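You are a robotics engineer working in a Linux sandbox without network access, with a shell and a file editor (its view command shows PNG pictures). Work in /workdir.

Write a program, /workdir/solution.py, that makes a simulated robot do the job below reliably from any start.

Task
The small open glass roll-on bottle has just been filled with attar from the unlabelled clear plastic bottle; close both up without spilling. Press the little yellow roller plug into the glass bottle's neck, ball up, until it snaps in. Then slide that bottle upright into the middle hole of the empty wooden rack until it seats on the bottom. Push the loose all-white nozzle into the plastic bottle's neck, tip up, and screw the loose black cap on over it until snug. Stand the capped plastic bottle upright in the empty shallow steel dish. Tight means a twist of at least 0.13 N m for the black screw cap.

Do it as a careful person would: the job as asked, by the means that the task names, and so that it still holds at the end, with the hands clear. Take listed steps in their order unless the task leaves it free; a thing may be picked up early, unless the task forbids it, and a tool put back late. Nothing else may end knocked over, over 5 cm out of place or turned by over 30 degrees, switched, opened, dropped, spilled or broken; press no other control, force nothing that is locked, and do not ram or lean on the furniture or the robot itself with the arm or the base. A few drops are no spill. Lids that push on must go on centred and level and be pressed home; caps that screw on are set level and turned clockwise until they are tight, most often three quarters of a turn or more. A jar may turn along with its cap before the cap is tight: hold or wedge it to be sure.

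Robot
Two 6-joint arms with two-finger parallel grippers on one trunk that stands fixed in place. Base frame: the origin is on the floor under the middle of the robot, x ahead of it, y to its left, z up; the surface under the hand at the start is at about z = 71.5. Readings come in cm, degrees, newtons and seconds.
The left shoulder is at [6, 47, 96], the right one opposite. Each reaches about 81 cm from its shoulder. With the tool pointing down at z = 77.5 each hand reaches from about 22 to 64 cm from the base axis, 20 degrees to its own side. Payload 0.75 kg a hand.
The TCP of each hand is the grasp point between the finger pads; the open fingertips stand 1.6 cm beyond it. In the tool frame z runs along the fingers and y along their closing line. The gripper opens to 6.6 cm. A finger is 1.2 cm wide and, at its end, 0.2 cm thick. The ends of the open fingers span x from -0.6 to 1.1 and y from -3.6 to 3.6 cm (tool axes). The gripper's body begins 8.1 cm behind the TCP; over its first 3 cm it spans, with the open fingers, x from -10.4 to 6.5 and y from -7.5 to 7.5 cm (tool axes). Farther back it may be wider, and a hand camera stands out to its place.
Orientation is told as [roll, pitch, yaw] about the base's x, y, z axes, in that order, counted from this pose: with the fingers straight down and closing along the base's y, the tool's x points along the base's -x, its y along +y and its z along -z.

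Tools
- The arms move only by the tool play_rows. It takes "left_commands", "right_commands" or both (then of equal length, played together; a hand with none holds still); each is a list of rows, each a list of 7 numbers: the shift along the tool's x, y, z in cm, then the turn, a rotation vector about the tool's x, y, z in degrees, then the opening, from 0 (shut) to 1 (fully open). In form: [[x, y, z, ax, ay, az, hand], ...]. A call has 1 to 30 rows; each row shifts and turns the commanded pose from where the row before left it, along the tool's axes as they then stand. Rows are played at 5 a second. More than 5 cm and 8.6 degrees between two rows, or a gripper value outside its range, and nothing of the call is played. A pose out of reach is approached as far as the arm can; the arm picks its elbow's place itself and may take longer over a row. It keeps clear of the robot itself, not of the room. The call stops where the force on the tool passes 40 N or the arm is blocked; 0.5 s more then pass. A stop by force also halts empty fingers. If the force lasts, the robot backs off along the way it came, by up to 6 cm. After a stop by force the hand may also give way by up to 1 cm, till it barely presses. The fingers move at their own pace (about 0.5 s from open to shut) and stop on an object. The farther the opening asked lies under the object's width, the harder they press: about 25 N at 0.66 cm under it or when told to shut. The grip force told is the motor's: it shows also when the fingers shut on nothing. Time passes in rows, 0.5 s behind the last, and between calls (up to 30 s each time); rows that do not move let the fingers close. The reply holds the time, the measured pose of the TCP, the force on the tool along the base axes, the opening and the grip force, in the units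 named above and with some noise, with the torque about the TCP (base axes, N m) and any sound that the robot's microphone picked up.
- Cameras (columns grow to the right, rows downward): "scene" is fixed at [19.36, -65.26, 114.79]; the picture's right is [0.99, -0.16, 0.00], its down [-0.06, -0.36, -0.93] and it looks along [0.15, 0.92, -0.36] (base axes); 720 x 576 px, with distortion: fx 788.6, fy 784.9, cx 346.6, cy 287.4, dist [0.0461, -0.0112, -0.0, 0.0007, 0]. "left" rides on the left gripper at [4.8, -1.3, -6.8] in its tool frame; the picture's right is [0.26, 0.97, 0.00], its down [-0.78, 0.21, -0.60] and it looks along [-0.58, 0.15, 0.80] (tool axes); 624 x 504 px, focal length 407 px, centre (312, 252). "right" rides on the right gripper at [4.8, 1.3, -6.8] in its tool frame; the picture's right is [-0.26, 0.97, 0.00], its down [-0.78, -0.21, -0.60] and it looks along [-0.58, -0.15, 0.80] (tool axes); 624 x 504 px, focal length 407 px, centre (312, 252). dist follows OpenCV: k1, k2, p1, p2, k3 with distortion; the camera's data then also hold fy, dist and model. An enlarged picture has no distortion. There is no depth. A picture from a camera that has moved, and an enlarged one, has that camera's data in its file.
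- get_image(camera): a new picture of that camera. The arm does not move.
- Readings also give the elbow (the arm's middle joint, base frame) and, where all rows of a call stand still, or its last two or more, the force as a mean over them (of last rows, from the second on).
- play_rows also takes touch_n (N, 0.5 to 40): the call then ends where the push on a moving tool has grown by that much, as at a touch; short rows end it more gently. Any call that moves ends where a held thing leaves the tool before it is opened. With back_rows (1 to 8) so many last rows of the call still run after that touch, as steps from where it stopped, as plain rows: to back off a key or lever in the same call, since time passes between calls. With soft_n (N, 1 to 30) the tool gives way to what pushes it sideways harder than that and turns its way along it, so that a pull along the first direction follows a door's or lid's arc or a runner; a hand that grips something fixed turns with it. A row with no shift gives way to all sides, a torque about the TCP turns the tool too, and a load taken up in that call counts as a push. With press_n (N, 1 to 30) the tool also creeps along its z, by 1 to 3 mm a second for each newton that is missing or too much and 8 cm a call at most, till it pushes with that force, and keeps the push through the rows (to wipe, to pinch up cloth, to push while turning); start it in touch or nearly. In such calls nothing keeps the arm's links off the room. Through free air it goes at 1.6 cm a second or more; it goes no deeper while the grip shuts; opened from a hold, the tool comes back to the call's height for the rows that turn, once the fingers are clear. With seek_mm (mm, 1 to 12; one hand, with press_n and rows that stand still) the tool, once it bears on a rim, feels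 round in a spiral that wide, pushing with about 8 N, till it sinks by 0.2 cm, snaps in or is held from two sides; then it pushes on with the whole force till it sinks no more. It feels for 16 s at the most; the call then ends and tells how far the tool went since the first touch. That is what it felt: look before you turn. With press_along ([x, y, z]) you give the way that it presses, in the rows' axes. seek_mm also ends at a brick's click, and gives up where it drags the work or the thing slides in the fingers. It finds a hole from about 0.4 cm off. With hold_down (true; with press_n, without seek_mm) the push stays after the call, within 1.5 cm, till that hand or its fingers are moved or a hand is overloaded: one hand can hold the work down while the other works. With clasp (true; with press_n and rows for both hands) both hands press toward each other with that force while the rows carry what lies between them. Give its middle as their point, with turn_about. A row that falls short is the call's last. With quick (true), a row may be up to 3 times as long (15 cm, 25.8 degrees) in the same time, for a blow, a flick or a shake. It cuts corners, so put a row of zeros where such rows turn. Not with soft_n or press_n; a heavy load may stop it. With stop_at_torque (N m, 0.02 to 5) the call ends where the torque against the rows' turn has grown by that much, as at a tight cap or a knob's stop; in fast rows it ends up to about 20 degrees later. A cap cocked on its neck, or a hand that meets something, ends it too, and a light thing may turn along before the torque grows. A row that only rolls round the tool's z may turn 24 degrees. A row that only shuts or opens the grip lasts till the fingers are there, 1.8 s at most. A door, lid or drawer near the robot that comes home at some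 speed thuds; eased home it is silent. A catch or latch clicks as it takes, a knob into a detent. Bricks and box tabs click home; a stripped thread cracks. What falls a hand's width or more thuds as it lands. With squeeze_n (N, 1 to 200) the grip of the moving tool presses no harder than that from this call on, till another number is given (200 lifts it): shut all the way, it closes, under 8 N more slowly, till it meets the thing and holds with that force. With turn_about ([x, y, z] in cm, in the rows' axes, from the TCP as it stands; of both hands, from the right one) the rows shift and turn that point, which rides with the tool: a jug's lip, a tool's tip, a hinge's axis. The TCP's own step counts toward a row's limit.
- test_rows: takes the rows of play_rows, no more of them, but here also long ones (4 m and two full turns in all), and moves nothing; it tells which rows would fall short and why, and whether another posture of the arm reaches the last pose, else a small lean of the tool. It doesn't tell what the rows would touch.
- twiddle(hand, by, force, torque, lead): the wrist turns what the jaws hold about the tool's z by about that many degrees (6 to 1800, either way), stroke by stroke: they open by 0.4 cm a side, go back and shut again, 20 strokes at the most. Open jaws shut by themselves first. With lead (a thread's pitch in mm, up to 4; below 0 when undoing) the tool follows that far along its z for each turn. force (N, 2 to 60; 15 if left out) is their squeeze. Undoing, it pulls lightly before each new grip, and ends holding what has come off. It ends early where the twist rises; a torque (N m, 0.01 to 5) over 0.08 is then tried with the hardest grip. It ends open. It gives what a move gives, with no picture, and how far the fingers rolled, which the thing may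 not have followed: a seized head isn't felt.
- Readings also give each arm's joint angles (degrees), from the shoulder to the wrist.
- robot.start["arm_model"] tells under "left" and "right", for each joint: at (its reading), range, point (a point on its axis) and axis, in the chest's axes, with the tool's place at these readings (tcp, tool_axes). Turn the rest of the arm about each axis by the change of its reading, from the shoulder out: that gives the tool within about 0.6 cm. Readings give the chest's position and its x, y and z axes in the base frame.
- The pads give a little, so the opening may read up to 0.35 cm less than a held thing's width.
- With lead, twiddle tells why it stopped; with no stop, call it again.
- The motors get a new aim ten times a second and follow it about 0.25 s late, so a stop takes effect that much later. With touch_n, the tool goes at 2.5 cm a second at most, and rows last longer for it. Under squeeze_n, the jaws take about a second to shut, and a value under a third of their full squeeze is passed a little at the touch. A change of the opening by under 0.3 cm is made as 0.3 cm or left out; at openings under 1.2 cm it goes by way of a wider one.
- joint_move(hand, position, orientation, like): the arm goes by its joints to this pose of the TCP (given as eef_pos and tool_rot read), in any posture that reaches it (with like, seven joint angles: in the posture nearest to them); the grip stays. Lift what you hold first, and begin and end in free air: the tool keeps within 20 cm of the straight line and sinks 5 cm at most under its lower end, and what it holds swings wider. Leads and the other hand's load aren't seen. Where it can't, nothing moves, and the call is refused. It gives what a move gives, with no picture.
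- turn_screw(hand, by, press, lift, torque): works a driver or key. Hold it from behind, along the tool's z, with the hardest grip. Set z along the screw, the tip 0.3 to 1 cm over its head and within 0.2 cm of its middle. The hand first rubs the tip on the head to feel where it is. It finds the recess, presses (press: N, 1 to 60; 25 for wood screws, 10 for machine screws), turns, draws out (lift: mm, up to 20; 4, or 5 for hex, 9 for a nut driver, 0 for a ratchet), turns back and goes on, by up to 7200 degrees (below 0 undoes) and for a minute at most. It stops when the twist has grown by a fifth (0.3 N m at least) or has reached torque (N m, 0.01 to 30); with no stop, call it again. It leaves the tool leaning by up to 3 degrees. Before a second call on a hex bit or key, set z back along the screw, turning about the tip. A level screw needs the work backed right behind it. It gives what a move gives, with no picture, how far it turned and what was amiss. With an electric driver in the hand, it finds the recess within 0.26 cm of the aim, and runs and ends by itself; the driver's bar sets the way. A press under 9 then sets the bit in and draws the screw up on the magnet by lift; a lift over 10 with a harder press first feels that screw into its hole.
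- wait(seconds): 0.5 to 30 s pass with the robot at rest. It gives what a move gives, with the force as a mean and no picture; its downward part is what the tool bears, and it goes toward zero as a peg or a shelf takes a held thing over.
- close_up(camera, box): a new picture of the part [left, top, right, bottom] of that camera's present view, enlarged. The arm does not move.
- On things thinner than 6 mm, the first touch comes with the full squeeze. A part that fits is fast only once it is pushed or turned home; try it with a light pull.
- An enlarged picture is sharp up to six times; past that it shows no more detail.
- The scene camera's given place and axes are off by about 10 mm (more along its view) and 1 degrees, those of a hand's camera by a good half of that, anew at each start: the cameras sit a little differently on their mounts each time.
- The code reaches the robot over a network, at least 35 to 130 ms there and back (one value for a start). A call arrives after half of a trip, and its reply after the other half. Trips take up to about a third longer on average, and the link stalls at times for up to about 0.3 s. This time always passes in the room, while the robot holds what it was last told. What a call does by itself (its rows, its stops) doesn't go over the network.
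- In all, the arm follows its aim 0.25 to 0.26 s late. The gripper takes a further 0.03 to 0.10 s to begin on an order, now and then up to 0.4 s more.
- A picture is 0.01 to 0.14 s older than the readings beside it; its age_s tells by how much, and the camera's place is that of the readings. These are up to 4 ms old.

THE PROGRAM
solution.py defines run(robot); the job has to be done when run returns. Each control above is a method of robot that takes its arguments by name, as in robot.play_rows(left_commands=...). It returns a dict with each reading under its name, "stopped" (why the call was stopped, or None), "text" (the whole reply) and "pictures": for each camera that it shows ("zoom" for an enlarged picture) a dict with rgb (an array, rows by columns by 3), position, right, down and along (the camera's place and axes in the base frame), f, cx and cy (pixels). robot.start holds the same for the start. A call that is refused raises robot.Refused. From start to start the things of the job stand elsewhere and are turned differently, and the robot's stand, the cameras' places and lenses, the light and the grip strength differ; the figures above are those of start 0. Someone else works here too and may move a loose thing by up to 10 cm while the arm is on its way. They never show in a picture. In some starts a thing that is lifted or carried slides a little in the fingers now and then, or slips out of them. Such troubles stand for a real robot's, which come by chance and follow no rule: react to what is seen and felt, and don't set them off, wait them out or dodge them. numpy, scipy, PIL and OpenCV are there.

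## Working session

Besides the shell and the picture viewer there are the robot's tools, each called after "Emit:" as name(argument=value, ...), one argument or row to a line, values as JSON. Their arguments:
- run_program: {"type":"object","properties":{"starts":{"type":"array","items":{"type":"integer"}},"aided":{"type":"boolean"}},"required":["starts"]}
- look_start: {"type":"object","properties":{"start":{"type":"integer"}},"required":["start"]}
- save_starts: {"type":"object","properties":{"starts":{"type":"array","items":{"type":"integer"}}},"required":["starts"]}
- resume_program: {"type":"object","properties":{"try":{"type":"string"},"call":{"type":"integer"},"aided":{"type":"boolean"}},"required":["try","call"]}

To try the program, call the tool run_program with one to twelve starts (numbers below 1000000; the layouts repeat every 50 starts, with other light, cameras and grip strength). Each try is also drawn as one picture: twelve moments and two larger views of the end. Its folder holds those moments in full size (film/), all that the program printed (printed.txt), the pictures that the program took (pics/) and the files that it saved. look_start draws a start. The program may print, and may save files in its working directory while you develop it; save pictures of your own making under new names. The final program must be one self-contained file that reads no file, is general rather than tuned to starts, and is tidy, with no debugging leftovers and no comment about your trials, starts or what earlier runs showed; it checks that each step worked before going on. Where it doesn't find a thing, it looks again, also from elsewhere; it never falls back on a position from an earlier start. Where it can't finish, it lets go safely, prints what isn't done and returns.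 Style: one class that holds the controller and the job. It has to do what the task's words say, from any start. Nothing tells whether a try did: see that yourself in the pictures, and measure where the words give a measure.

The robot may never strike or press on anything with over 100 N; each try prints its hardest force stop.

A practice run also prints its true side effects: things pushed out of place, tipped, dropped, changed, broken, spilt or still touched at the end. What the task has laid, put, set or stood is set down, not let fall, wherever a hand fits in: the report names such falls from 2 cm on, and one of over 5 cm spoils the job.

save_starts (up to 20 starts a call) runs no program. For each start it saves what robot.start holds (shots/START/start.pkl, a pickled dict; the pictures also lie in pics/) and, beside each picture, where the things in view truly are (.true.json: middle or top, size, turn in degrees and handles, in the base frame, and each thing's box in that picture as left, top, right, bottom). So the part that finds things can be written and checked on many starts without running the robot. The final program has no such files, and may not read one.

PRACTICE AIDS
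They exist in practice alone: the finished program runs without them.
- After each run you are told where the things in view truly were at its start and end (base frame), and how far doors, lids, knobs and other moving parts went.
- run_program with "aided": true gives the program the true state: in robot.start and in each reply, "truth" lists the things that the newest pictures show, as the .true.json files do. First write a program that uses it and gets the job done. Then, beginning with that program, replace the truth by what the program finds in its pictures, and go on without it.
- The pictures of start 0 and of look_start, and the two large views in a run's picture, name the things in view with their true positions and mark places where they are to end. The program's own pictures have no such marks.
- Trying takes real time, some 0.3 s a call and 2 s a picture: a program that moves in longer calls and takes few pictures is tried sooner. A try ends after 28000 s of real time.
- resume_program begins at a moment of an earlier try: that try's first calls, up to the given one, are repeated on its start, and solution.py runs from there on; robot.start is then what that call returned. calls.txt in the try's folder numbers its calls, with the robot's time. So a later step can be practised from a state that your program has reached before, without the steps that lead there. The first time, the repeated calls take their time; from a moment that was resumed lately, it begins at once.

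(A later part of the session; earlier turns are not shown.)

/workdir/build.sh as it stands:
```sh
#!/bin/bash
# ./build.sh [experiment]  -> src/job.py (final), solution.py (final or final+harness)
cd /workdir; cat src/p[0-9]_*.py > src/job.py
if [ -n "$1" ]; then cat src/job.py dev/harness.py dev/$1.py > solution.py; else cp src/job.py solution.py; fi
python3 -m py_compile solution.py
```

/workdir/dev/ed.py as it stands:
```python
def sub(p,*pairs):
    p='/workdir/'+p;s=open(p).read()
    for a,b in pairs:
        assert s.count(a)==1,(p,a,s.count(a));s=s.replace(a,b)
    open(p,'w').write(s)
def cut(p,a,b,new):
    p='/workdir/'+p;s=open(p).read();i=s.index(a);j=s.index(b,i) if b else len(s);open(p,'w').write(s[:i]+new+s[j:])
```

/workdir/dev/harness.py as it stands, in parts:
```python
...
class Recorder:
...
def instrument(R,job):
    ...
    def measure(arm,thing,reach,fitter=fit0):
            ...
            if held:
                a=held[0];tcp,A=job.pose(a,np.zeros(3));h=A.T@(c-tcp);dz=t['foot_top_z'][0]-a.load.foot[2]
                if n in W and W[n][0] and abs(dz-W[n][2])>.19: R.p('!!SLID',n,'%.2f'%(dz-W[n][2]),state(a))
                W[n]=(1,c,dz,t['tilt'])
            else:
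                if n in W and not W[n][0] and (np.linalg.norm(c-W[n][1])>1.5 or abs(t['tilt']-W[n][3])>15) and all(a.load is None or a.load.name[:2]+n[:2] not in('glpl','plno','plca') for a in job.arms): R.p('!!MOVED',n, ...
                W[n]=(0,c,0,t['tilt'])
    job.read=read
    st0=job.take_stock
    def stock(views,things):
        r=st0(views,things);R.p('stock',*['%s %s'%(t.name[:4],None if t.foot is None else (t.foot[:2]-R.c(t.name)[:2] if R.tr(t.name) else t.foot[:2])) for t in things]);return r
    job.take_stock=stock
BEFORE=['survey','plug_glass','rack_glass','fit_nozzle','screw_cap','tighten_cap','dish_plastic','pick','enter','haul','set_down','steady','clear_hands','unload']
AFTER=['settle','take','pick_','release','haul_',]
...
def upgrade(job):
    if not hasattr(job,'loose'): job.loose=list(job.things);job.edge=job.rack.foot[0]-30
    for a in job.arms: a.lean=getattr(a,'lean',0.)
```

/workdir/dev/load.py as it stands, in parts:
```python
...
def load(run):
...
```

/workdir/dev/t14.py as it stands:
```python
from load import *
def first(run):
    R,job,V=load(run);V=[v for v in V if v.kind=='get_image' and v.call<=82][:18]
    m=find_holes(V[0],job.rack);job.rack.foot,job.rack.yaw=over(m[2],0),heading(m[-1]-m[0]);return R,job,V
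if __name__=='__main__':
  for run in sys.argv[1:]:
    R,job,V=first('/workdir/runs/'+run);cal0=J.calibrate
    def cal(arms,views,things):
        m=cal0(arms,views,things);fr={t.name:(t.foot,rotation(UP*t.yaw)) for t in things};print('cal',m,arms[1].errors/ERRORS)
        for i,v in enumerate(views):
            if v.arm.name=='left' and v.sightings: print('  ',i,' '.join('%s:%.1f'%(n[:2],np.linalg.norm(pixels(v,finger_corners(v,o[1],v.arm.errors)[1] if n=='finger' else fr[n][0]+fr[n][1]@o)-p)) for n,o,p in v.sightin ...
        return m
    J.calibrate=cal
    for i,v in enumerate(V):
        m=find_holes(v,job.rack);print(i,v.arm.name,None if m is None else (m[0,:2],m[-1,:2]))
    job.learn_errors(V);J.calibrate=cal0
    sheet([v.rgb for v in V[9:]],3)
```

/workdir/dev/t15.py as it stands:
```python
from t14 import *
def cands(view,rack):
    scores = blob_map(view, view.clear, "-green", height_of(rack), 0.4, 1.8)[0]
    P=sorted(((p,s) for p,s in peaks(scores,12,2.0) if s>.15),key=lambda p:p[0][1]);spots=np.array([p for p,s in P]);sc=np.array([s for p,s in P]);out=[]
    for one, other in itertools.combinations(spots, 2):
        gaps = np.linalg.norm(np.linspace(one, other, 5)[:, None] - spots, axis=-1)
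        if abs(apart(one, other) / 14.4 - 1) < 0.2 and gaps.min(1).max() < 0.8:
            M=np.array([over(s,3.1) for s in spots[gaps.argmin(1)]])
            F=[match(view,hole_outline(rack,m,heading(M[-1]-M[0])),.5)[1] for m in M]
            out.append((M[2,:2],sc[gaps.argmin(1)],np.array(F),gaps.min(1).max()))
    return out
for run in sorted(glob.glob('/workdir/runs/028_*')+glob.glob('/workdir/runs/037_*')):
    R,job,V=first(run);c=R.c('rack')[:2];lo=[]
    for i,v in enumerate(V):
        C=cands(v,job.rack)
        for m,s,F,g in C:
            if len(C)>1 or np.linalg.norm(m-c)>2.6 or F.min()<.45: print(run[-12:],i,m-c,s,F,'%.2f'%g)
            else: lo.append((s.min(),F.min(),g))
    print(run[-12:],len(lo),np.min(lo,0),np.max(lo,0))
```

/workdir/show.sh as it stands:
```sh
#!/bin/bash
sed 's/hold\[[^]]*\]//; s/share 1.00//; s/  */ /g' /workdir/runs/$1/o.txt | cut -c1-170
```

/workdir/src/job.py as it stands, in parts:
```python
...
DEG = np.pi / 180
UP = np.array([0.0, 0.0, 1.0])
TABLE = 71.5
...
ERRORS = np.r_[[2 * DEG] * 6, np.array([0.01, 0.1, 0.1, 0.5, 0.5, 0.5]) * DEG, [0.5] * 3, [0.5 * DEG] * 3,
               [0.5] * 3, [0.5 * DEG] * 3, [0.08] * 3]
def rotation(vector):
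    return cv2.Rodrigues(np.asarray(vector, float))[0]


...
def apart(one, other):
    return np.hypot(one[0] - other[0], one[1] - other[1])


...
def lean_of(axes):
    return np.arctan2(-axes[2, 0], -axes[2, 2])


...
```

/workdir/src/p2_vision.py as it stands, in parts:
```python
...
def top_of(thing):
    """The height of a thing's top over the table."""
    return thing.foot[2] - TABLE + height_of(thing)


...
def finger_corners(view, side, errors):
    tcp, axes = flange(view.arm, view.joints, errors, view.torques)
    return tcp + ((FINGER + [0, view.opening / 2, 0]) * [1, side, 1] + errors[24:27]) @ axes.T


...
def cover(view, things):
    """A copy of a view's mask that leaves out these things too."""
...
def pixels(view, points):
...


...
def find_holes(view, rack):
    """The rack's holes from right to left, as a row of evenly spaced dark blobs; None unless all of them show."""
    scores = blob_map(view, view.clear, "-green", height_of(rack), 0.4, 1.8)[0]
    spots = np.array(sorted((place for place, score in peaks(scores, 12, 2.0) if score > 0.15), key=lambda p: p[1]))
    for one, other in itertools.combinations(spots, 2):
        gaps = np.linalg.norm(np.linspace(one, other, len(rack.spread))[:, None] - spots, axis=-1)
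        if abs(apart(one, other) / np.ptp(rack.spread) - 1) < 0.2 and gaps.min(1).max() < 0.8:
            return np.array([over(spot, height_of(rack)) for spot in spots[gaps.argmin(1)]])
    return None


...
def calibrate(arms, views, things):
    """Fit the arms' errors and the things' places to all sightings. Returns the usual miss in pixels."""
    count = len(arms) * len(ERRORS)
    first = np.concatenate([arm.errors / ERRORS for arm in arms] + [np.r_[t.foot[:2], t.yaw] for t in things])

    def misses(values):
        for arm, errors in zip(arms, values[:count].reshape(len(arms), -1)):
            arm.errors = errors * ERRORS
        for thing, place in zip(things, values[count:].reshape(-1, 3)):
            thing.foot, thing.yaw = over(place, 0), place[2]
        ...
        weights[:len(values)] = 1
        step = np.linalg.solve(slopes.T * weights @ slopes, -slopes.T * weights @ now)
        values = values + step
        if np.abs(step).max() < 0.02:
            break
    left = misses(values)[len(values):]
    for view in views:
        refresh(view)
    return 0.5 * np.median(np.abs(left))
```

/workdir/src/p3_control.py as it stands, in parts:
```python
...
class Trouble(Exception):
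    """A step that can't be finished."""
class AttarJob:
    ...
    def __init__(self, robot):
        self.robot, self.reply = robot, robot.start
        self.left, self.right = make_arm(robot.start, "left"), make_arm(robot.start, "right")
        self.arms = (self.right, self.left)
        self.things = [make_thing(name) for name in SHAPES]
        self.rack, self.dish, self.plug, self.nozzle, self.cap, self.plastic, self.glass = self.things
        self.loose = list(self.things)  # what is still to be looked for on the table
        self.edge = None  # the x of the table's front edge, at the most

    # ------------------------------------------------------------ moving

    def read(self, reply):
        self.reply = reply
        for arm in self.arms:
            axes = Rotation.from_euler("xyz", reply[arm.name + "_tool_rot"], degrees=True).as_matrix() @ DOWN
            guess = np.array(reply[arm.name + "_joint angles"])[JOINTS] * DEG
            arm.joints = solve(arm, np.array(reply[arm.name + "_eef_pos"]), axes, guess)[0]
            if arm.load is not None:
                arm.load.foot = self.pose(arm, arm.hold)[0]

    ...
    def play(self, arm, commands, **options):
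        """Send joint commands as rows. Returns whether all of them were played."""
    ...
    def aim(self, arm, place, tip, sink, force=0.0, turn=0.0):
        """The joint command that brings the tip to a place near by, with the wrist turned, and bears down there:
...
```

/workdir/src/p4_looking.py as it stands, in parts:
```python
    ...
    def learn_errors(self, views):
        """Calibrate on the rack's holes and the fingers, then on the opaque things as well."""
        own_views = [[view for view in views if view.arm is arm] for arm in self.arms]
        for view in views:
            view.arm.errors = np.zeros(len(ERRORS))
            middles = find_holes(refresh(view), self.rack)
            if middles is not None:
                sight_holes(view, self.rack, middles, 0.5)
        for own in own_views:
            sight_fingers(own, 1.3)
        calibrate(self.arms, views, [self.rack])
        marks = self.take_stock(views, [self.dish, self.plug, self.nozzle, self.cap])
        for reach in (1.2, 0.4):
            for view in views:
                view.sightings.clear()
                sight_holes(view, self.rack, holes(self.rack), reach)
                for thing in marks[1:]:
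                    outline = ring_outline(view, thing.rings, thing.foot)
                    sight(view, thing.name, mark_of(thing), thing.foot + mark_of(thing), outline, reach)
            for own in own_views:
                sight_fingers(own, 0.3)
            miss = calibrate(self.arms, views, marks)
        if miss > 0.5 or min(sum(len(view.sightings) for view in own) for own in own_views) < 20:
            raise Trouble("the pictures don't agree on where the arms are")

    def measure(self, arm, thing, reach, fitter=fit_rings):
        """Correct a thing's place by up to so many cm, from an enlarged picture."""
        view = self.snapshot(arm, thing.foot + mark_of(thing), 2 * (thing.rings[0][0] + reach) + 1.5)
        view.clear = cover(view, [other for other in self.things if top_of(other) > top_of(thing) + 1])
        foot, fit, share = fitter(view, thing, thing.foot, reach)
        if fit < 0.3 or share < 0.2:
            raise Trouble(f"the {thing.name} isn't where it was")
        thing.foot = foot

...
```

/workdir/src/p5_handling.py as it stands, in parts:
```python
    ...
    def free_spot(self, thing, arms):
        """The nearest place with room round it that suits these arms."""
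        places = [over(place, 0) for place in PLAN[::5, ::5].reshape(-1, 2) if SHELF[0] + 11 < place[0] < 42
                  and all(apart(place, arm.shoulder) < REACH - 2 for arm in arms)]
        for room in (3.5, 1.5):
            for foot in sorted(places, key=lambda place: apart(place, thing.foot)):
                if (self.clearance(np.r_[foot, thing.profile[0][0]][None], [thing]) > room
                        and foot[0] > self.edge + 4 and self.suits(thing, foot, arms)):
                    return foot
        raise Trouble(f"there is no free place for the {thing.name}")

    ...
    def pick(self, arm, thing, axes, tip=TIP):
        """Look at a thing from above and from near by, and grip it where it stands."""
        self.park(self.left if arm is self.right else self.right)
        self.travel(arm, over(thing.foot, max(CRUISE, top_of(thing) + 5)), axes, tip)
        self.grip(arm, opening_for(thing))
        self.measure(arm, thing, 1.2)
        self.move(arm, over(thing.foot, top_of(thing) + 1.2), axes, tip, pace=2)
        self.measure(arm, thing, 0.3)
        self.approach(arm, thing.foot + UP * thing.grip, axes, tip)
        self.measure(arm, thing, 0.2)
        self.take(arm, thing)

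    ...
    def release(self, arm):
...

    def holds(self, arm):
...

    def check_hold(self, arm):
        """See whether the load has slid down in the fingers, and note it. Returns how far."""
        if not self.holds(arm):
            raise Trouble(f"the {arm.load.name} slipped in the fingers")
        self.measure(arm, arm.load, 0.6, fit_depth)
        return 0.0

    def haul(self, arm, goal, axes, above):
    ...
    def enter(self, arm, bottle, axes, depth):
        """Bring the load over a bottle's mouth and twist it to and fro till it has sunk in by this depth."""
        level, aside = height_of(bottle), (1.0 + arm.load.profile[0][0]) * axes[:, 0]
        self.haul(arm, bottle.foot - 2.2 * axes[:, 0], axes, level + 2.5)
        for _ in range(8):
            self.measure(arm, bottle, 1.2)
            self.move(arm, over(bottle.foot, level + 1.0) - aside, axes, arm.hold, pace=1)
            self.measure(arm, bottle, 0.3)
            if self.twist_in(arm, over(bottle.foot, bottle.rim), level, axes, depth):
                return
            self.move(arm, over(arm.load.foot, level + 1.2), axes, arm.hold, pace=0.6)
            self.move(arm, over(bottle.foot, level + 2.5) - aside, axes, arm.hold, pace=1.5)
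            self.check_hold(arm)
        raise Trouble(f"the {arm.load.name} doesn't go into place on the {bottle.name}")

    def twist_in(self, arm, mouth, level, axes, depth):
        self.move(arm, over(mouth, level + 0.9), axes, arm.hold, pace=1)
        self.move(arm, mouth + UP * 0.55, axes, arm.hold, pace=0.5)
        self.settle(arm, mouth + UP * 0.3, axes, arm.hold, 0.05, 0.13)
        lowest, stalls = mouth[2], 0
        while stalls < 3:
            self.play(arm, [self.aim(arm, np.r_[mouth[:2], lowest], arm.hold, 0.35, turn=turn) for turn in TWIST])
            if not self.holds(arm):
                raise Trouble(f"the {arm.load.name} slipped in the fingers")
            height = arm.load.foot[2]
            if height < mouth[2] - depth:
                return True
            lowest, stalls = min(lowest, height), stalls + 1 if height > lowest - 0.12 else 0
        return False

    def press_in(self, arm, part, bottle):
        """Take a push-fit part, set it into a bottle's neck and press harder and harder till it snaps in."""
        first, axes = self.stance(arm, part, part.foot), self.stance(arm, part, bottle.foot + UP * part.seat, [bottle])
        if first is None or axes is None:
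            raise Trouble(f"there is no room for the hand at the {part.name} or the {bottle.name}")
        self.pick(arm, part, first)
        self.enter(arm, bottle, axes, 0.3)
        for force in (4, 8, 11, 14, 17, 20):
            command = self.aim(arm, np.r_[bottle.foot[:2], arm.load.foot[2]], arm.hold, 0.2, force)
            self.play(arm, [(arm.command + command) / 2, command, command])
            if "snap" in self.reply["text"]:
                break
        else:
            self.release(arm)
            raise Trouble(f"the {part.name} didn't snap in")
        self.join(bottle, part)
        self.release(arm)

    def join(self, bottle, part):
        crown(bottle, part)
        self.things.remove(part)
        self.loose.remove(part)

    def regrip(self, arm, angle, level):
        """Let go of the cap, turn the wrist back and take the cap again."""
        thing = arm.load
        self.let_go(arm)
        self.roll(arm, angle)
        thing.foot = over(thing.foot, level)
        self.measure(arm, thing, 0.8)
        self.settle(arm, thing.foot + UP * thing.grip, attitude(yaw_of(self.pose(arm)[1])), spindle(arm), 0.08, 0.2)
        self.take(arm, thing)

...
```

```bash
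cd /workdir/dev && sed -i 's/m=find_holes(V\[0\],job.rack);/m=next(m for m in (find_holes(v,job.rack) for v in V) if m is not None);/' t14.py && sed -i 's/>2.6 or/>3.6 or/' t15.py && python3 t15.py
```

```text
028_start100 1 [-0.2  0.8] [0.99 0.8  0.75 0.75 0.75] [0.79 0.77 0.78 0.78 0.77] 0.14
028_start100 1 [-0.2  4.2] [0.8  0.75 0.75 0.75 0.21] [0.76 0.76 0.75 0.75 0.31] 0.36
028_start100 10 [-0.2  0.2] [0.91 0.88 0.81 0.85 1.13] [0.85 0.84 0.84 0.83 0.85] 0.21
028_start100 10 [-0.  4.] [0.88 0.81 0.85 1.13 0.16] [0.83 0.83 0.83 0.85 0.43] 0.75
028_start100 7 [0.69 0.73 0.11] [0.81 0.82 0.42]
028_start104 8 [0.61 0.78 0.11] [0.9  0.85 0.36]
028_start108 7 [0.6  0.78 0.11] [0.97 0.82 0.32]
028_start116 1 [-0.4  0.8] [1.04 0.87 0.78 0.76 0.7 ] [0.78 0.77 0.79 0.79 0.79] 0.22
028_start116 1 [-0.   4.2] [0.87 0.78 0.76 0.7  0.15] [0.75 0.76 0.76 0.75 0.25] 0.55
028_start116 10 [-0.2  0. ] [0.9  0.84 0.82 0.83 1.12] [0.85 0.85 0.85 0.84 0.86] 0.28
028_start116 10 [-0.2  3.6] [0.84 0.82 0.83 1.12 0.15] [0.84 0.84 0.84 0.85 0.42] 0.57
028_start116 8 [0.41 0.73 0.1 ] [0.88 0.85 0.79]
028_start128 7 [ 1.8 -0.6] [0.74 0.7  0.73 0.77 0.8 ] [0.84 0.83 0.84 0.83 0.83] 0.22
028_start128 7 [2.4 3. ] [0.7  0.73 0.77 0.8  0.25] [0.83 0.84 0.83 0.83 0.49] 0.41
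028_start128 6 [0.72 0.75 0.1 ] [0.82 0.83 0.34]
028_start129 1 [-0.4  0.8] [1.02 0.86 0.81 0.77 0.7 ] [0.72 0.73 0.77 0.8  0.8 ] 0.38
028_start129 1 [-0.  4.] [0.86 0.81 0.77 0.7  0.16] [0.71 0.73 0.75 0.75 0.22] 0.36
028_start129 9 [-1.4  3.8] [0.88 0.86 0.85 0.84 1.07] [0.81 0.8  0.82 0.81 0.82] 0.15
028_start129 16 [-1.6  4.8] [0.63 0.65 0.7  0.71 1.1 ] [0.8  0.8  0.8  0.8  0.82] 0.28
028_start129 5 [0.65 0.8  0.2 ] [0.75 0.82 0.25]
028_start135 2 [-0.2  0.2] [0.54 0.72 0.73 0.75 0.93] [0.79 0.77 0.78 0.78 0.79] 0.41
028_start135 2 [-0.2  3.4] [0.72 0.73 0.75 0.93 0.26] [0.77 0.78 0.78 0.79 0.54] 0.35
028_start135 7 [-0.6  0. ] [0.79 0.78 0.87 0.86 0.99] [0.8  0.78 0.79 0.8  0.8 ] 0.11
028_start135 7 [-0.6  3.6] [0.78 0.87 0.86 0.99 0.27] [0.78 0.79 0.8  0.8  0.69] 0.47
028_start135 5 [0.69 0.78 0.14] [0.88 0.83 0.2 ]
028_start139 2 [-1.6 -0.4] [0.72 0.67 0.75 0.83 0.96] [0.79 0.77 0.78 0.78 0.79] 0.20
028_start139 2 [-1.6  3. ] [0.67 0.75 0.83 0.96 0.23] [0.77 0.78 0.78 0.79 0.51] 0.20
028_start139 7 [-2.2 -0.2] [0.73 0.79 0.79 0.86 0.96] [0.8  0.79 0.8  0.79 0.8 ] 0.16
028_start139 7 [-2.2  3. ] [0.79 0.79 0.86 0.96 0.28] [0.79 0.8  0.79 0.8  0.69] 0.36
028_start139 6 [0.36 0.7  0.21] [0.85 0.83 0.68]
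028_start140 10 [-0.2 -0.2] [0.83 0.99 0.99 0.96 1.26] [0.83 0.82 0.82 0.81 0.82] 0.22
028_start140 10 [-0.2  3.2] [0.99 0.99 0.96 1.26 0.18] [0.81 0.81 0.81 0.82 0.45] 0.78
028_start140 7 [0.57 0.46 0.14] [0.89 0.81 0.46]
028_start142 2 [-1.  -0.2] [0.77 0.73 0.78 0.81 1.  ] [0.82 0.8  0.81 0.81 0.82] 0.11
028_start142 2 [-1.   3.4] [0.73 0.78 0.81 1.   0.28] [0.8  0.81 0.81 0.82 0.56] 0.32
028_start142 10 [-0.   1.4] [0.96 0.91 0.89 0.86 1.13] [0.85 0.84 0.84 0.83 0.85] 0.15
028_start142 10 [-0.  5.] [0.91 0.89 0.86 1.13 0.28] [0.83 0.84 0.83 0.84 0.48] 0.60
028_start142 5 [0.65 0.79 0.18] [0.85 0.82 0.32]
028_start145 1 [-0.2  0.4] [1.03 0.85 0.83 0.77 0.72] [0.79 0.77 0.77 0.79 0.78] 0.29
028_start145 1 [0.2 3.6] [0.85 0.83 0.77 0.72 0.17] [0.75 0.75 0.76 0.75 0.23] 0.45
028_start145 10 [-0.4  0.4] [0.9  0.89 0.85 0.87 1.16] [0.84 0.83 0.83 0.82 0.83] 0.22
028_start145 10 [-0.6  3.6] [0.89 0.85 0.87 1.16 0.17] [0.82 0.82 0.81 0.82 0.42] 0.64
028_start145 7 [0.66 0.79 0.  ] [0.82 0.82 0.39]
028_start147 2 [1.2 2.4] [0.68 0.66 0.67 0.66 0.8 ] [0.82 0.8  0.79 0.77 0.77] 0.16
028_start147 2 [1.4 6.2] [0.66 0.67 0.66 0.8  0.39] [0.79 0.77 0.75 0.75 0.74] 0.64
028_start147 15 [-0.2 -3.4] [0.95 1.02 0.98 0.9  1.31] [0.83 0.82 0.81 0.81 0.8 ] 0.41
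028_start147 15 [-0.2 -0.4] [1.02 0.98 0.9  1.31 0.23] [0.82 0.81 0.8  0.8  0.4 ] 0.67
028_start147 8 [0.35 0.51 0.18] [0.95 0.84 0.76]
037_start200 1 [0.2 0. ] [0.92 0.86 0.87 0.81 1.16] [0.84 0.83 0.83 0.82 0.84] 0.20
037_start200 1 [0.4 3.8] [0.86 0.87 0.81 1.16 0.32] [0.83 0.83 0.82 0.84 0.47] 0.49
037_start200 10 [0.4 0.8] [1.07 0.84 0.77 0.75 0.77] [0.82 0.81 0.81 0.8  0.8 ] 0.18
037_start200 10 [0.4 4.4] [0.84 0.77 0.75 0.77 0.17] [0.79 0.79 0.77 0.77 0.32] 0.46
037_start200 5 [0.71 0.77 0.1 ] [0.83 0.81 0.4 ]
037_start201 1 [-0.6 -1.4] [1.   0.94 0.92 0.93 1.26] [0.86 0.85 0.85 0.85 0.86] 0.16
037_start201 1 [-0.6  2. ] [0.94 0.92 0.93 1.26 0.15] [0.85 0.85 0.84 0.86 0.44] 0.68
037_start201 13 [ 1.8 -3.2] [0.94 0.64 0.7  0.73 0.71] [0.83 0.81 0.81 0.81 0.8 ] 0.16
037_start201 16 [ 1.8 -2.6] [0.76 0.75 0.83 0.84 1.02] [0.84 0.83 0.85 0.84 0.85] 0.25
037_start201 16 [2.4 0.8] [0.75 0.83 0.84 1.02 0.28] [0.83 0.85 0.84 0.85 0.53] 0.45
037_start201 5 [0.51 0.76 0.11] [0.81 0.84 0.36]
037_start203 0 [4.  2.6] [0.87 0.9  0.93 0.89 1.05] [0.82 0.82 0.83 0.82 0.84] 0.11
037_start203 1 [2.4 3.2] [0.88 0.8  0.76 0.74 1.14] [0.84 0.83 0.83 0.82 0.84] 0.30
037_start203 10 [ 0.8 -3. ] [0.23 1.02 0.89 0.83 0.77] [0.46 0.79 0.77 0.76 0.75] 0.22
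037_start203 10 [0.6 0.4] [1.02 0.89 0.83 0.77 0.68] [0.79 0.77 0.77 0.76 0.76] 0.21
037_start203 6 [0.58 0.52 0.21] [0.87 0.79 0.51]
037_start204 11 [ 0.2 -0.8] [0.76 0.74 0.78 0.87 0.96] [0.79 0.79 0.79 0.79 0.81] 0.32
037_start204 11 [-0.   2.6] [0.74 0.78 0.87 0.96 0.24] [0.78 0.79 0.79 0.81 0.53] 0.47
037_start204 7 [0.63 0.76 0.  ] [0.86 0.84 0.27]
037_start205 10 [-0. -2.] [0.18 1.06 0.91 0.82 0.78] [0.4  0.76 0.75 0.76 0.77] 0.40
037_start205 10 [0.2 1.4] [1.06 0.91 0.82 0.78 0.76] [0.77 0.77 0.78 0.79 0.8 ] 0.27
037_start205 11 [0.4 2. ] [0.75 0.7  0.77 0.73 0.85] [0.79 0.79 0.81 0.8  0.82] 0.20
037_start205 11 [0.6 5.6] [0.7  0.77 0.73 0.85 0.31] [0.78 0.8  0.8  0.81 0.57] 0.36
037_start205 7 [0.74 0.78 0.1 ] [0.88 0.84 0.51]
037_start208 10 [ 0.4 -4. ] [0.18 1.03 0.91 0.78 0.75] [0.35 0.82 0.8  0.79 0.78] 0.55
037_start208 10 [ 0.6 -0.4] [1.03 0.91 0.78 0.75 0.65] [0.82 0.8  0.8  0.79 0.78] 0.18
037_start208 16 [ 1.4 -0.2] [0.7  0.64 0.7  0.73 0.86] [0.82 0.81 0.81 0.81 0.82] 0.20
037_start208 16 [1.4 3.4] [0.64 0.7  0.73 0.86 0.29] [0.81 0.81 0.82 0.83 0.5 ] 0.21
037_start208 5 [0.48 0.78 0.14] [0.79 0.83 0.32]
```

```bash
cd /workdir; grep -h "nozz" runs/03[0-6]_*/o.txt | grep -E "twist_in|press_in" | sed 's/hold\[[^]]*\]//; s/  */ /g' | cut -c1-130 | head -40
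```

```text
#229 t257 play press_in [29.17 0.62 80.07] nozz[28.7, 0.7, 80.8]/1 w0.44 F[-4.5, 7.9, 11.1] Mz0.02
#230 t258 play press_in [29.17 0.62 80.04] nozz[28.7, 0.7, 80.8]/1 w0.44 F[-3.3, 4.7, 17.7] Mz-0.04
#231 t259 play press_in [29.14 0.67 79.95] nozz[28.7, 0.7, 80.7]/0 w0.44 F[2.3, -5.2, 23.6] Mz-0.02
#191 t244 play press_in [27.76 -2.67 79.78] nozz[28.2, -2.4, 80.8]/3 w0.52 F[-4.1, 6.8, 10.8] Mz-0.04
#192 t245 play press_in [27.82 -2.88 79.71] nozz[28.3, -2.6, 80.8]/3 w0.52 F[-5.2, 10.4, 15.3] Mz0.01
#193 t247 play press_in [27.82 -2.93 79.7 ] nozz[28.3, -2.6, 80.7]/3 w0.52 F[-7.4, 12.5, 19.6] Mz0.01
#194 t248 play press_in [27.82 -2.95 79.64] nozz[28.3, -2.6, 80.7]/0 w0.52 F[-3.0, 7.4, 23.1] Mz0.07
#231 t278 play press_in [25.29 3.71 79.84] nozz[25.6, 3.6, 80.8]/3 w0.54 F[0.0, 0.7, 8.2] Mz0.02
#232 t279 play press_in [25.29 3.72 79.7 ] nozz[25.6, 3.6, 80.7]/0 w0.54 F[-2.4, 7.2, 17.2] Mz0.04
```

```bash
cd /workdir && ./show.sh 037_start205 | sed -n '/pick left nozzle/,/screw_cap/p' | grep -E "twist_in|press_in|settle|SLID"; ./show.sh 037_start208 | sed -n '8,60p' | cut -c1-140; ls runs/037_start200/ | head -30 | tr '\n' ' '
```

```text
#305 t376 /settle True [33.3 14.63 73.98] w2.49 F[1.4, -2.5, 5.8] Mz0.03
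#309 t380 /settle True [33.37 14.79 73.11] w2.49 F[-0.8, 3.1, -6.4] Mz0.01
#331 t402 /settle True [31. 0.02 80.88] nozz[30.8, 0.1, 81.8]/1 w0.39 F[-2.5, 5.5, 2.1] Mz0.02
#332 t405 play twist_in [31.09 -0.23 80.83] nozz[30.9, -0.1, 81.7]/0 w0.39 F[-0.1, 0.1, 8.7] Mz-0.01
#333 t408 play twist_in [31.09 -0.26 80.82] nozz[30.9, -0.2, 81.7]/0 w0.39 F[-0.4, 1.0, 8.1] Mz-0.03
#334 t411 play twist_in [31.09 -0.34 80.82] nozz[30.9, -0.2, 81.7]/0 w0.42 F[-0.4, 1.7, 7.4] Mz-0.05
#359 t432 /settle False [31.09 0.1 80.99] nozz[30.9, 0.2, 81.9]/1 w0.42 F[-1.6, 2.6, 3.1] Mz-0.01
#360 t435 play twist_in [30.95 0.08 80.11] nozz[30.8, 0.1, 81.0]/4 w0.42 F[-3.3, 7.7, 2.9] Mz-0.04
#361 t436 play press_in [30.99 0.04 79.88] nozz[30.8, 0.1, 80.8]/1 w0.39 F[-6.6, 12.7, 8.5] Mz-0.00
#362 t437 play press_in [31.01 0.03 79.87] nozz[30.8, 0.1, 80.8]/1 w0.39 F[-6.6, 11.4, 18.6] Mz0.03
#363 t438 play press_in [31.04 0.01 79.77] nozz[30.8, 0.1, 80.7]/0 w0.39 F[1.9, -3.7, 24.8] Mz0.05
#78 t96 unload
#78 t96 plug_glass
#78 t96 pick left plug yaw-41/lean10
#83 t113 measure plug [48.54 10.92 71.5 ] moved [-0.5 0.91 0. ] fit 0.24 share 0.50 plug[48.0, 11.0, 72.3]/0
#83 t113 TROUBLE plug_glass the plug isn't where it was measure:798 < measure:1228 < pick:886 < bring:953 < plug_glass:1050
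#83 t113 clear_hands
#84 t113 survey
#162 t212 calibrate 0.05 [12, 27] [ 0.03 0.01 -0.01] [-0.01 -0.02 -0.01] max sigma [1.2, 0.6]
#162 t212 stock dish [-0.66 0.02] plug [-0.48 0.07] nozz [-0.45 0.13] cap [-0.64 0.11]
#162 t212 calibrate 0.12 [47, 56] [ 0.08 0.04 -0.01] [ 0. -0.06 -0.04] max sigma [1.2, 0.7]
#162 t212 calibrate 0.12 [47, 57] [ 0.08 0.04 -0.01] [ 0.01 -0.05 -0.04] max sigma [1.2, 0.6]
#162 t212 stock dish [-0.29 -0.18] plug [-0.26 -0.14] nozz [-0.26 -0.11] cap [-0.34 -0.11] plas [-0.27 0.12] glas [-0.27 -0.09]
#162 t212 unload
#162 t212 plug_glass
#162 t212 pick left plug yaw-86/lean0
#167 t223 measure plug [47.73 10.91 71.5 ] moved [-0.01 0.05 0. ] fit 0.75 plug[48.0, 11.0, 72.3]/0
#170 t226 measure plug [47.75 10.9 71.5 ] moved [ 0.02 -0.02 0. ] fit 0.87 plug[48.0, 11.0, 72.3]/0
#172 t228 /settle True [47.69 10.87 73.18] w2.90 F[-0.7, 0.1, 1.9] Mz-0.04
#175 t230 /settle True [47.73 10.88 72.57] w2.90 F[-5.6, 6.1, 1.6] Mz-0.02
#177 t231 measure plug [47.75 10.88 71.5 ] moved [-0. -0.01 0. ] fit 0.87 plug[48.0, 11.0, 72.3]/0
#179 t233 /take [47.71 10.88 71.5 ] plug[48.1, 11.0, 72.3]/1 w0.85 F[-7.4, 6.1, 2.9] Mz-0.01
#179 t233 enter left glass bottle yaw-53/lean0 0.30
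#179 t233 haul left [36.57 6.96 71.5 ] yaw-53/lean0 9.10
#183 t239 measure3d plug [36.93 7.02 80.48] moved [-0.08 0.06 0.16] fit 0.77 share 0.69 plug[37.2, 7.1, 81.4]/0
#185 t240 measure glass bottle [35.19 8.74 71.5 ] moved [-0.04 0.04 0. ] fit 0.61 glas[35.5, 8.8, 74.8]/0
#188 t242 measure glass bottle [35.19 8.74 71.5 ] moved [-0.01 -0. 0. ] fit 0.67 glas[35.5, 8.8, 74.8]/0
#193 t246 /settle True [35.22 8.73 78.43] plug[35.6, 8.8, 79.2]/0 w0.85 F[5.3, -5.2, 1.2] Mz0.00
#194 t249 play twist_in [34.99 8.75 77.84] plug[35.3, 8.9, 78.7]/1 w0.85 F[-4.4, 5.7, 2.9] Mz0.02
#195 t252 play twist_in [34.95 8.88 77.45] plug[35.3, 9.0, 78.3]/1 w0.85 F[3.1, -3.5, 3.0] Mz0.03
#196 t253 TEXT None heard: snap
#196 t253 play press_in [35.03 8.87 77.26] plug[35.3, 8.9, 78.1]/0 w0.85 F[5.8, -5.9, 11.3] Mz0.05
#197 t254 play let_go [34.99 8.86 77.28] plug[35.3, 8.9, 78.1]/0 w0.85 F[10.4, -13.0, 0.6] Mz0.01
#199 t256 /release [34.71 9.02 80.3 ] w2.86 F[0.0, -1.0, -9.5] Mz0.04
#199 t256 rack_glass
#199 t256 pick left glass bottle yaw-53/lean30
#205 t262 measure glass bottle [35.06 8.92 71.5 ] moved [-0.13 0.18 0. ] fit 0.83 share 0.35 glas[35.4, 8.9, 74.8]/0
#208 t265 measure glass bottle [35.08 8.92 71.5 ] moved [ 0.02 -0. 0. ] fit 0.78 glas[35.4, 8.9, 74.8]/0
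#209 t266 /settle True [35.07 8.93 76.33] w3.74 F[-0.6, 0.3, 6.4] Mz-0.07
#212 t269 /settle True [35.1 8.89 75.5 ] w3.74 F[0.3, -2.5, 1.7] Mz-0.07
#214 t270 measure glass bottle [35.5 8.61 71.5 ] moved [ 0.42 -0.31 0. ] fit 0.60 glas[35.4, 8.9, 74.8]/0
#216 t272 /take [35.29 8.44 71.5 ] glas[35.3, 8.9, 74.8]/1 w1.73 F[-0.4, -0.4, 2.0] Mz-0.05
#216 t272 haul left [59.37 9.71 71.5 ] yaw-35/lean30 4.60
#221 t281 measure3d glass bottle [58.65 10.05 76.05] moved [ 0.69 -0.05 -0.58] fit 0.84 glas[59.3, 10.0, 79.1]/0
#225 t285 /settle True [57.69 10.87 75.61] glas[57.6, 11.3, 78.8]/1 w1.68 F[19.5, -13.5, -7.0] Mz0.00
#231 t290 /settle True [57.73 10.82 74.79] glas[57.6, 11.2, 78.0]/1 w1.68 F[2.7, 0.0, 2.5] Mz0.02
#235 t293 /settle False [57.62 10.97 74.05] glas[57.5, 11.4, 77.2]/1 w1.68 F[-6.6, 4.1, 3.4] Mz-0.07
#239 t296 /settle False [57.7 10.99 73.39] glas[57.6, 11.4, 76.6]/1 w1.67 F[-8.5, 5.4, 1.1] Mz-0.08
#243 t299 /settle False [57.59 10.68 72.82] glas[57.5, 11.1, 76.0]/1 w1.67 F[1.6, -3.2, -7.1] Mz-0.08
#243 t299 set_down left [57.75 10.85 72.3 ] yaw-35/lean30
#245 t300 play set_down [57.91 10.82 72.42] glas[57.8, 11.2, 75.6]/2 w1.67 F[-14.1, 10.6, 6.3] Mz0.10
#246 t301 play let_go [57.94 10.81 72.45] glas[57.8, 11.2, 75.6]/2 w1.67 F[-5.4, 4.4, -0.3] Mz0.05
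#248 t304 /release [57.46 11.14 80.89] w3.67 F[4.0, -2.4, -8.9] Mz-0.02
#250 t305 measure glass bottle [57.6 10.99 72.3 ] moved [-0.36 0.19 0. ] fit 0.83 glas[57.8, 11.1, 75.6]/0
calls.txt film film.png log.pkl o.txt pics printed.txt solution.py v083.jpg v086.jpg v091.jpg v097.jpg v099.jpg v102.jpg v119.jpg v122.jpg v128.jpg v135.jpg v161.jpg v167.jpg v170.jpg v176.jpg v182.jpg v193.jpg v196.jpg v203.jpg v209.jpg v211.jpg v214.jpg v236.jpg 
```

```bash
cd /workdir/dev
python3 - <<'E'
from ed import sub, cut
sub('src/p2_vision.py',("if score > 0.15), key","if score > 0.45), key"))
sub('src/p4_looking.py',
("""        view.clear = cover(view, [other for other in self.things if top_of(other) > top_of(thing) + 1])
""","""        view.clear = cover(view, [other for other in self.things if top_of(other) > top_of(thing) + 1
                                  and apart(view.eye, other.foot) < apart(view.eye, thing.foot) + 2.5])
"""))
sub('src/p3_control.py',
("""        self.reply = reply
        for arm""","""        self.reply, self.snaps = reply, self.snaps + ("snap" in reply["text"])
        for arm"""),
("""at the most

""","""at the most
        self.snaps = 0  # how many the microphone has heard

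"""))
sub('src/p5_handling.py',
("REACH - 2 for","REACH - 1.2 for"),("self.edge + 4 and","self.edge + 3.5 and"),
("""        self.measure(arm, thing, 0.2)
        self.take""","""        if lean_of(axes) < 5 * DEG:
            self.measure(arm, thing, 0.2)
        self.take"""),
("""        \"\"\"See whether the load has slid down in the fingers, and note it. Returns how far.\"\"\"
""",""),
("""        self.measure(arm, arm.load, 0.6, fit_depth)
        return 0.0
""",""),
("""            if not self.holds(arm):
                raise Trouble(f"the {arm.load.name} slipped in the fingers")
            height = arm.load.foot[2]
            if height < mouth[2] - depth:
""","""            height = arm.load.foot[2]
            if height < mouth[2] - depth or not self.holds(arm):
"""),
("for _ in range(8):\n            self.measure(arm, bottle, 1.2)","for _ in range(6):\n            self.measure(arm, bottle, 1.2)"),
)
cut('src/p5_handling.py',"        self.enter(arm, bottle, axes, 0.3)","    def join(",'''        snaps = self.snaps
        self.enter(arm, bottle, axes, 0.3)
        for _ in range(4):
            for force in (4, 8, 11, 14, 17, 20):
                cocked = force > 8 and arm.load.foot[2] > TABLE + part.seat + 0.45
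                if self.snaps > snaps or cocked or not self.holds(arm):
                    break
                command = self.aim(arm, np.r_[bottle.foot[:2], arm.load.foot[2]], arm.hold, 0.2, force)
                self.play(arm, [(arm.command + command) / 2, command, command])
            if self.snaps > snaps:
                self.join(bottle, part)
                self.release(arm)
                return
            self.regrip(arm, 0.0, part.seat + 0.1)
        self.release(arm)
        raise Trouble(f"the {part.name} didn't snap in")

''')
sub('src/p5_handling.py',
('''"""Let go of the cap, turn the wrist back and take the cap again."""''','''"""Let go of a part on its bottle, so that it rights itself, turn the wrist and take the part again."""'''))
sub('dev/harness.py',("""    st0=job.take_stock
""","""    ch0=job.check_hold
    def check(arm):
        ch0(arm);keep=arm.load.foot.copy()
        try: job.measure(arm,arm.load,.6,fd0)
        except Trouble: pass
        arm.load.foot=keep
    job.check_hold=check
    st0=job.take_stock
"""),("'steady','clear_hands'","'steady','regrip','clear_hands'"),("    for a in job.arms: a.lean","    job.snaps=getattr(job,'snaps',0)\n    for a in job.arms: a.lean"))
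E
cd .. && ./build.sh x_a && cd dev && cat > t16.py <<'E'
from t14 import *
cal0=J.calibrate
for run in sorted(glob.glob('/workdir/runs/028_*')+glob.glob('/workdir/runs/037_*')):
    R,job,V=first(run);out=[]
    def cal(arms,views,things):
        m=cal0(arms,views,things);fr={t.name:(t.foot,rotation(UP*t.yaw)) for t in things}
        res=[np.linalg.norm(pixels(v,finger_corners(v,o[1],v.arm.errors)[1] if n=='finger' else fr[n][0]+fr[n][1]@o)-p) for v in views for n,o,p in v.sightings]
        out.append((np.percentile(res,[50,90,100]),[round(((a.errors/ERRORS)**2).sum()) for a in arms],[sum(len(v.sightings) for v in views if v.arm is a) for a in arms]));return m
    J.calibrate=cal
    try: job.learn_errors(V)
    except Trouble as e: print(e)
    print(run[-12:],*out[0],'|',*out[-1])
E
python3 t16.py
```

```text
028_start100 [0.08 0.16 0.2 ] [8, 7] [22, 27] | [0.19 0.42 1.05] [11, 10] [50, 59]
028_start104 [0.1  0.18 0.29] [5, 9] [17, 27] | [0.19 0.56 1.25] [8, 10] [53, 58]
028_start108 [0.11 0.16 0.2 ] [7, 13] [17, 20] | [0.2  0.48 1.04] [10, 16] [44, 57]
028_start116 [0.09 0.14 0.29] [8, 5] [22, 27] | [0.19 0.52 1.47] [10, 9] [52, 55]
028_start128 [0.09 0.18 0.3 ] [6, 8] [12, 27] | [0.18 0.39 1.63] [12, 8] [47, 56]
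028_start129 [0.11 0.22 0.74] [11, 9] [17, 27] | [0.21 0.53 0.92] [15, 12] [45, 58]
028_start135 [0.08 0.17 0.39] [4, 4] [12, 27] | [0.18 0.44 2.74] [9, 7] [47, 59]
028_start139 [0.09 0.17 1.19] [9, 5] [17, 22] | [0.24 0.56 0.94] [14, 7] [45, 59]
028_start140 [0.08 0.17 6.66] [7, 5] [22, 22] | [0.19 0.48 1.92] [9, 7] [51, 56]
028_start142 [0.09 0.18 0.28] [4, 9] [12, 27] | [0.19 0.49 1.09] [6, 10] [50, 56]
028_start145 [0.08 0.15 0.17] [8, 5] [22, 27] | [0.2  0.6  1.25] [9, 8] [49, 58]
028_start147 [0.09 0.17 0.19] [7, 11] [21, 27] | [0.18 0.41 1.23] [9, 14] [52, 55]
037_start200 [0.06 0.15 0.26] [9, 7] [12, 26] | [0.18 0.5  1.65] [13, 8] [48, 56]
037_start201 [0.07 0.14 0.27] [3, 18] [22, 22] | [0.16 0.45 0.94] [4, 21] [51, 54]
037_start203 [0.11 0.25 0.93] [25, 15] [16, 32] | [0.23 0.62 1.2 ] [26, 17] [55, 61]
037_start204 [0.09 0.19 0.24] [4, 12] [17, 27] | [0.24 0.65 1.75] [6, 14] [49, 57]
037_start205 [0.11 0.19 0.95] [6, 5] [22, 27] | [0.16 0.49 1.77] [6, 6] [51, 60]
037_start208 [0.1  0.2  0.26] [5, 3] [12, 27] | [0.24 0.6  1.39] [7, 4] [47, 60]
```

```bash
cd /workdir/dev && python3 - <<'E'
from ed import sub
sub('src/p2_vision.py',("Returns the usual miss in pixels.","Returns the miss that few exceed, in pixels."),("return 0.5 * np.median(np.abs(left))","return 0.5 * np.percentile(np.abs(left), 90)"))
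sub('src/p4_looking.py',("if miss > 0.5 or min(sum(len(view.sightings) for view in own) for own in own_views) < 20:","if miss > 1.0 or min(sum(len(view.sightings) for view in own) for own in own_views) < 30:"))
E
cd .. && ./build.sh x_a && cat > sum.sh <<'E'
#!/bin/bash
# one-screen summary of a batch: ./sum.sh 038
for d in /workdir/runs/$1_*; do echo "== $(basename $d) $(tail -1 $d/o.txt | cut -d' ' -f1-2) twists:$(grep -c 'play twist_in' $d/o.txt) regrips:$(grep -c ' regrip ' $d/o.txt)"; grep -E 'TROUBLE|!!|FAIL|REFUSED|TEXT [^N]' $d/o.txt | sed 's/hold\[[^]]*\]//; s/  */ /g' | cut -c1-150 | head -${2:-8}; done
E
chmod +x sum.sh
```

```text
(no output)
```

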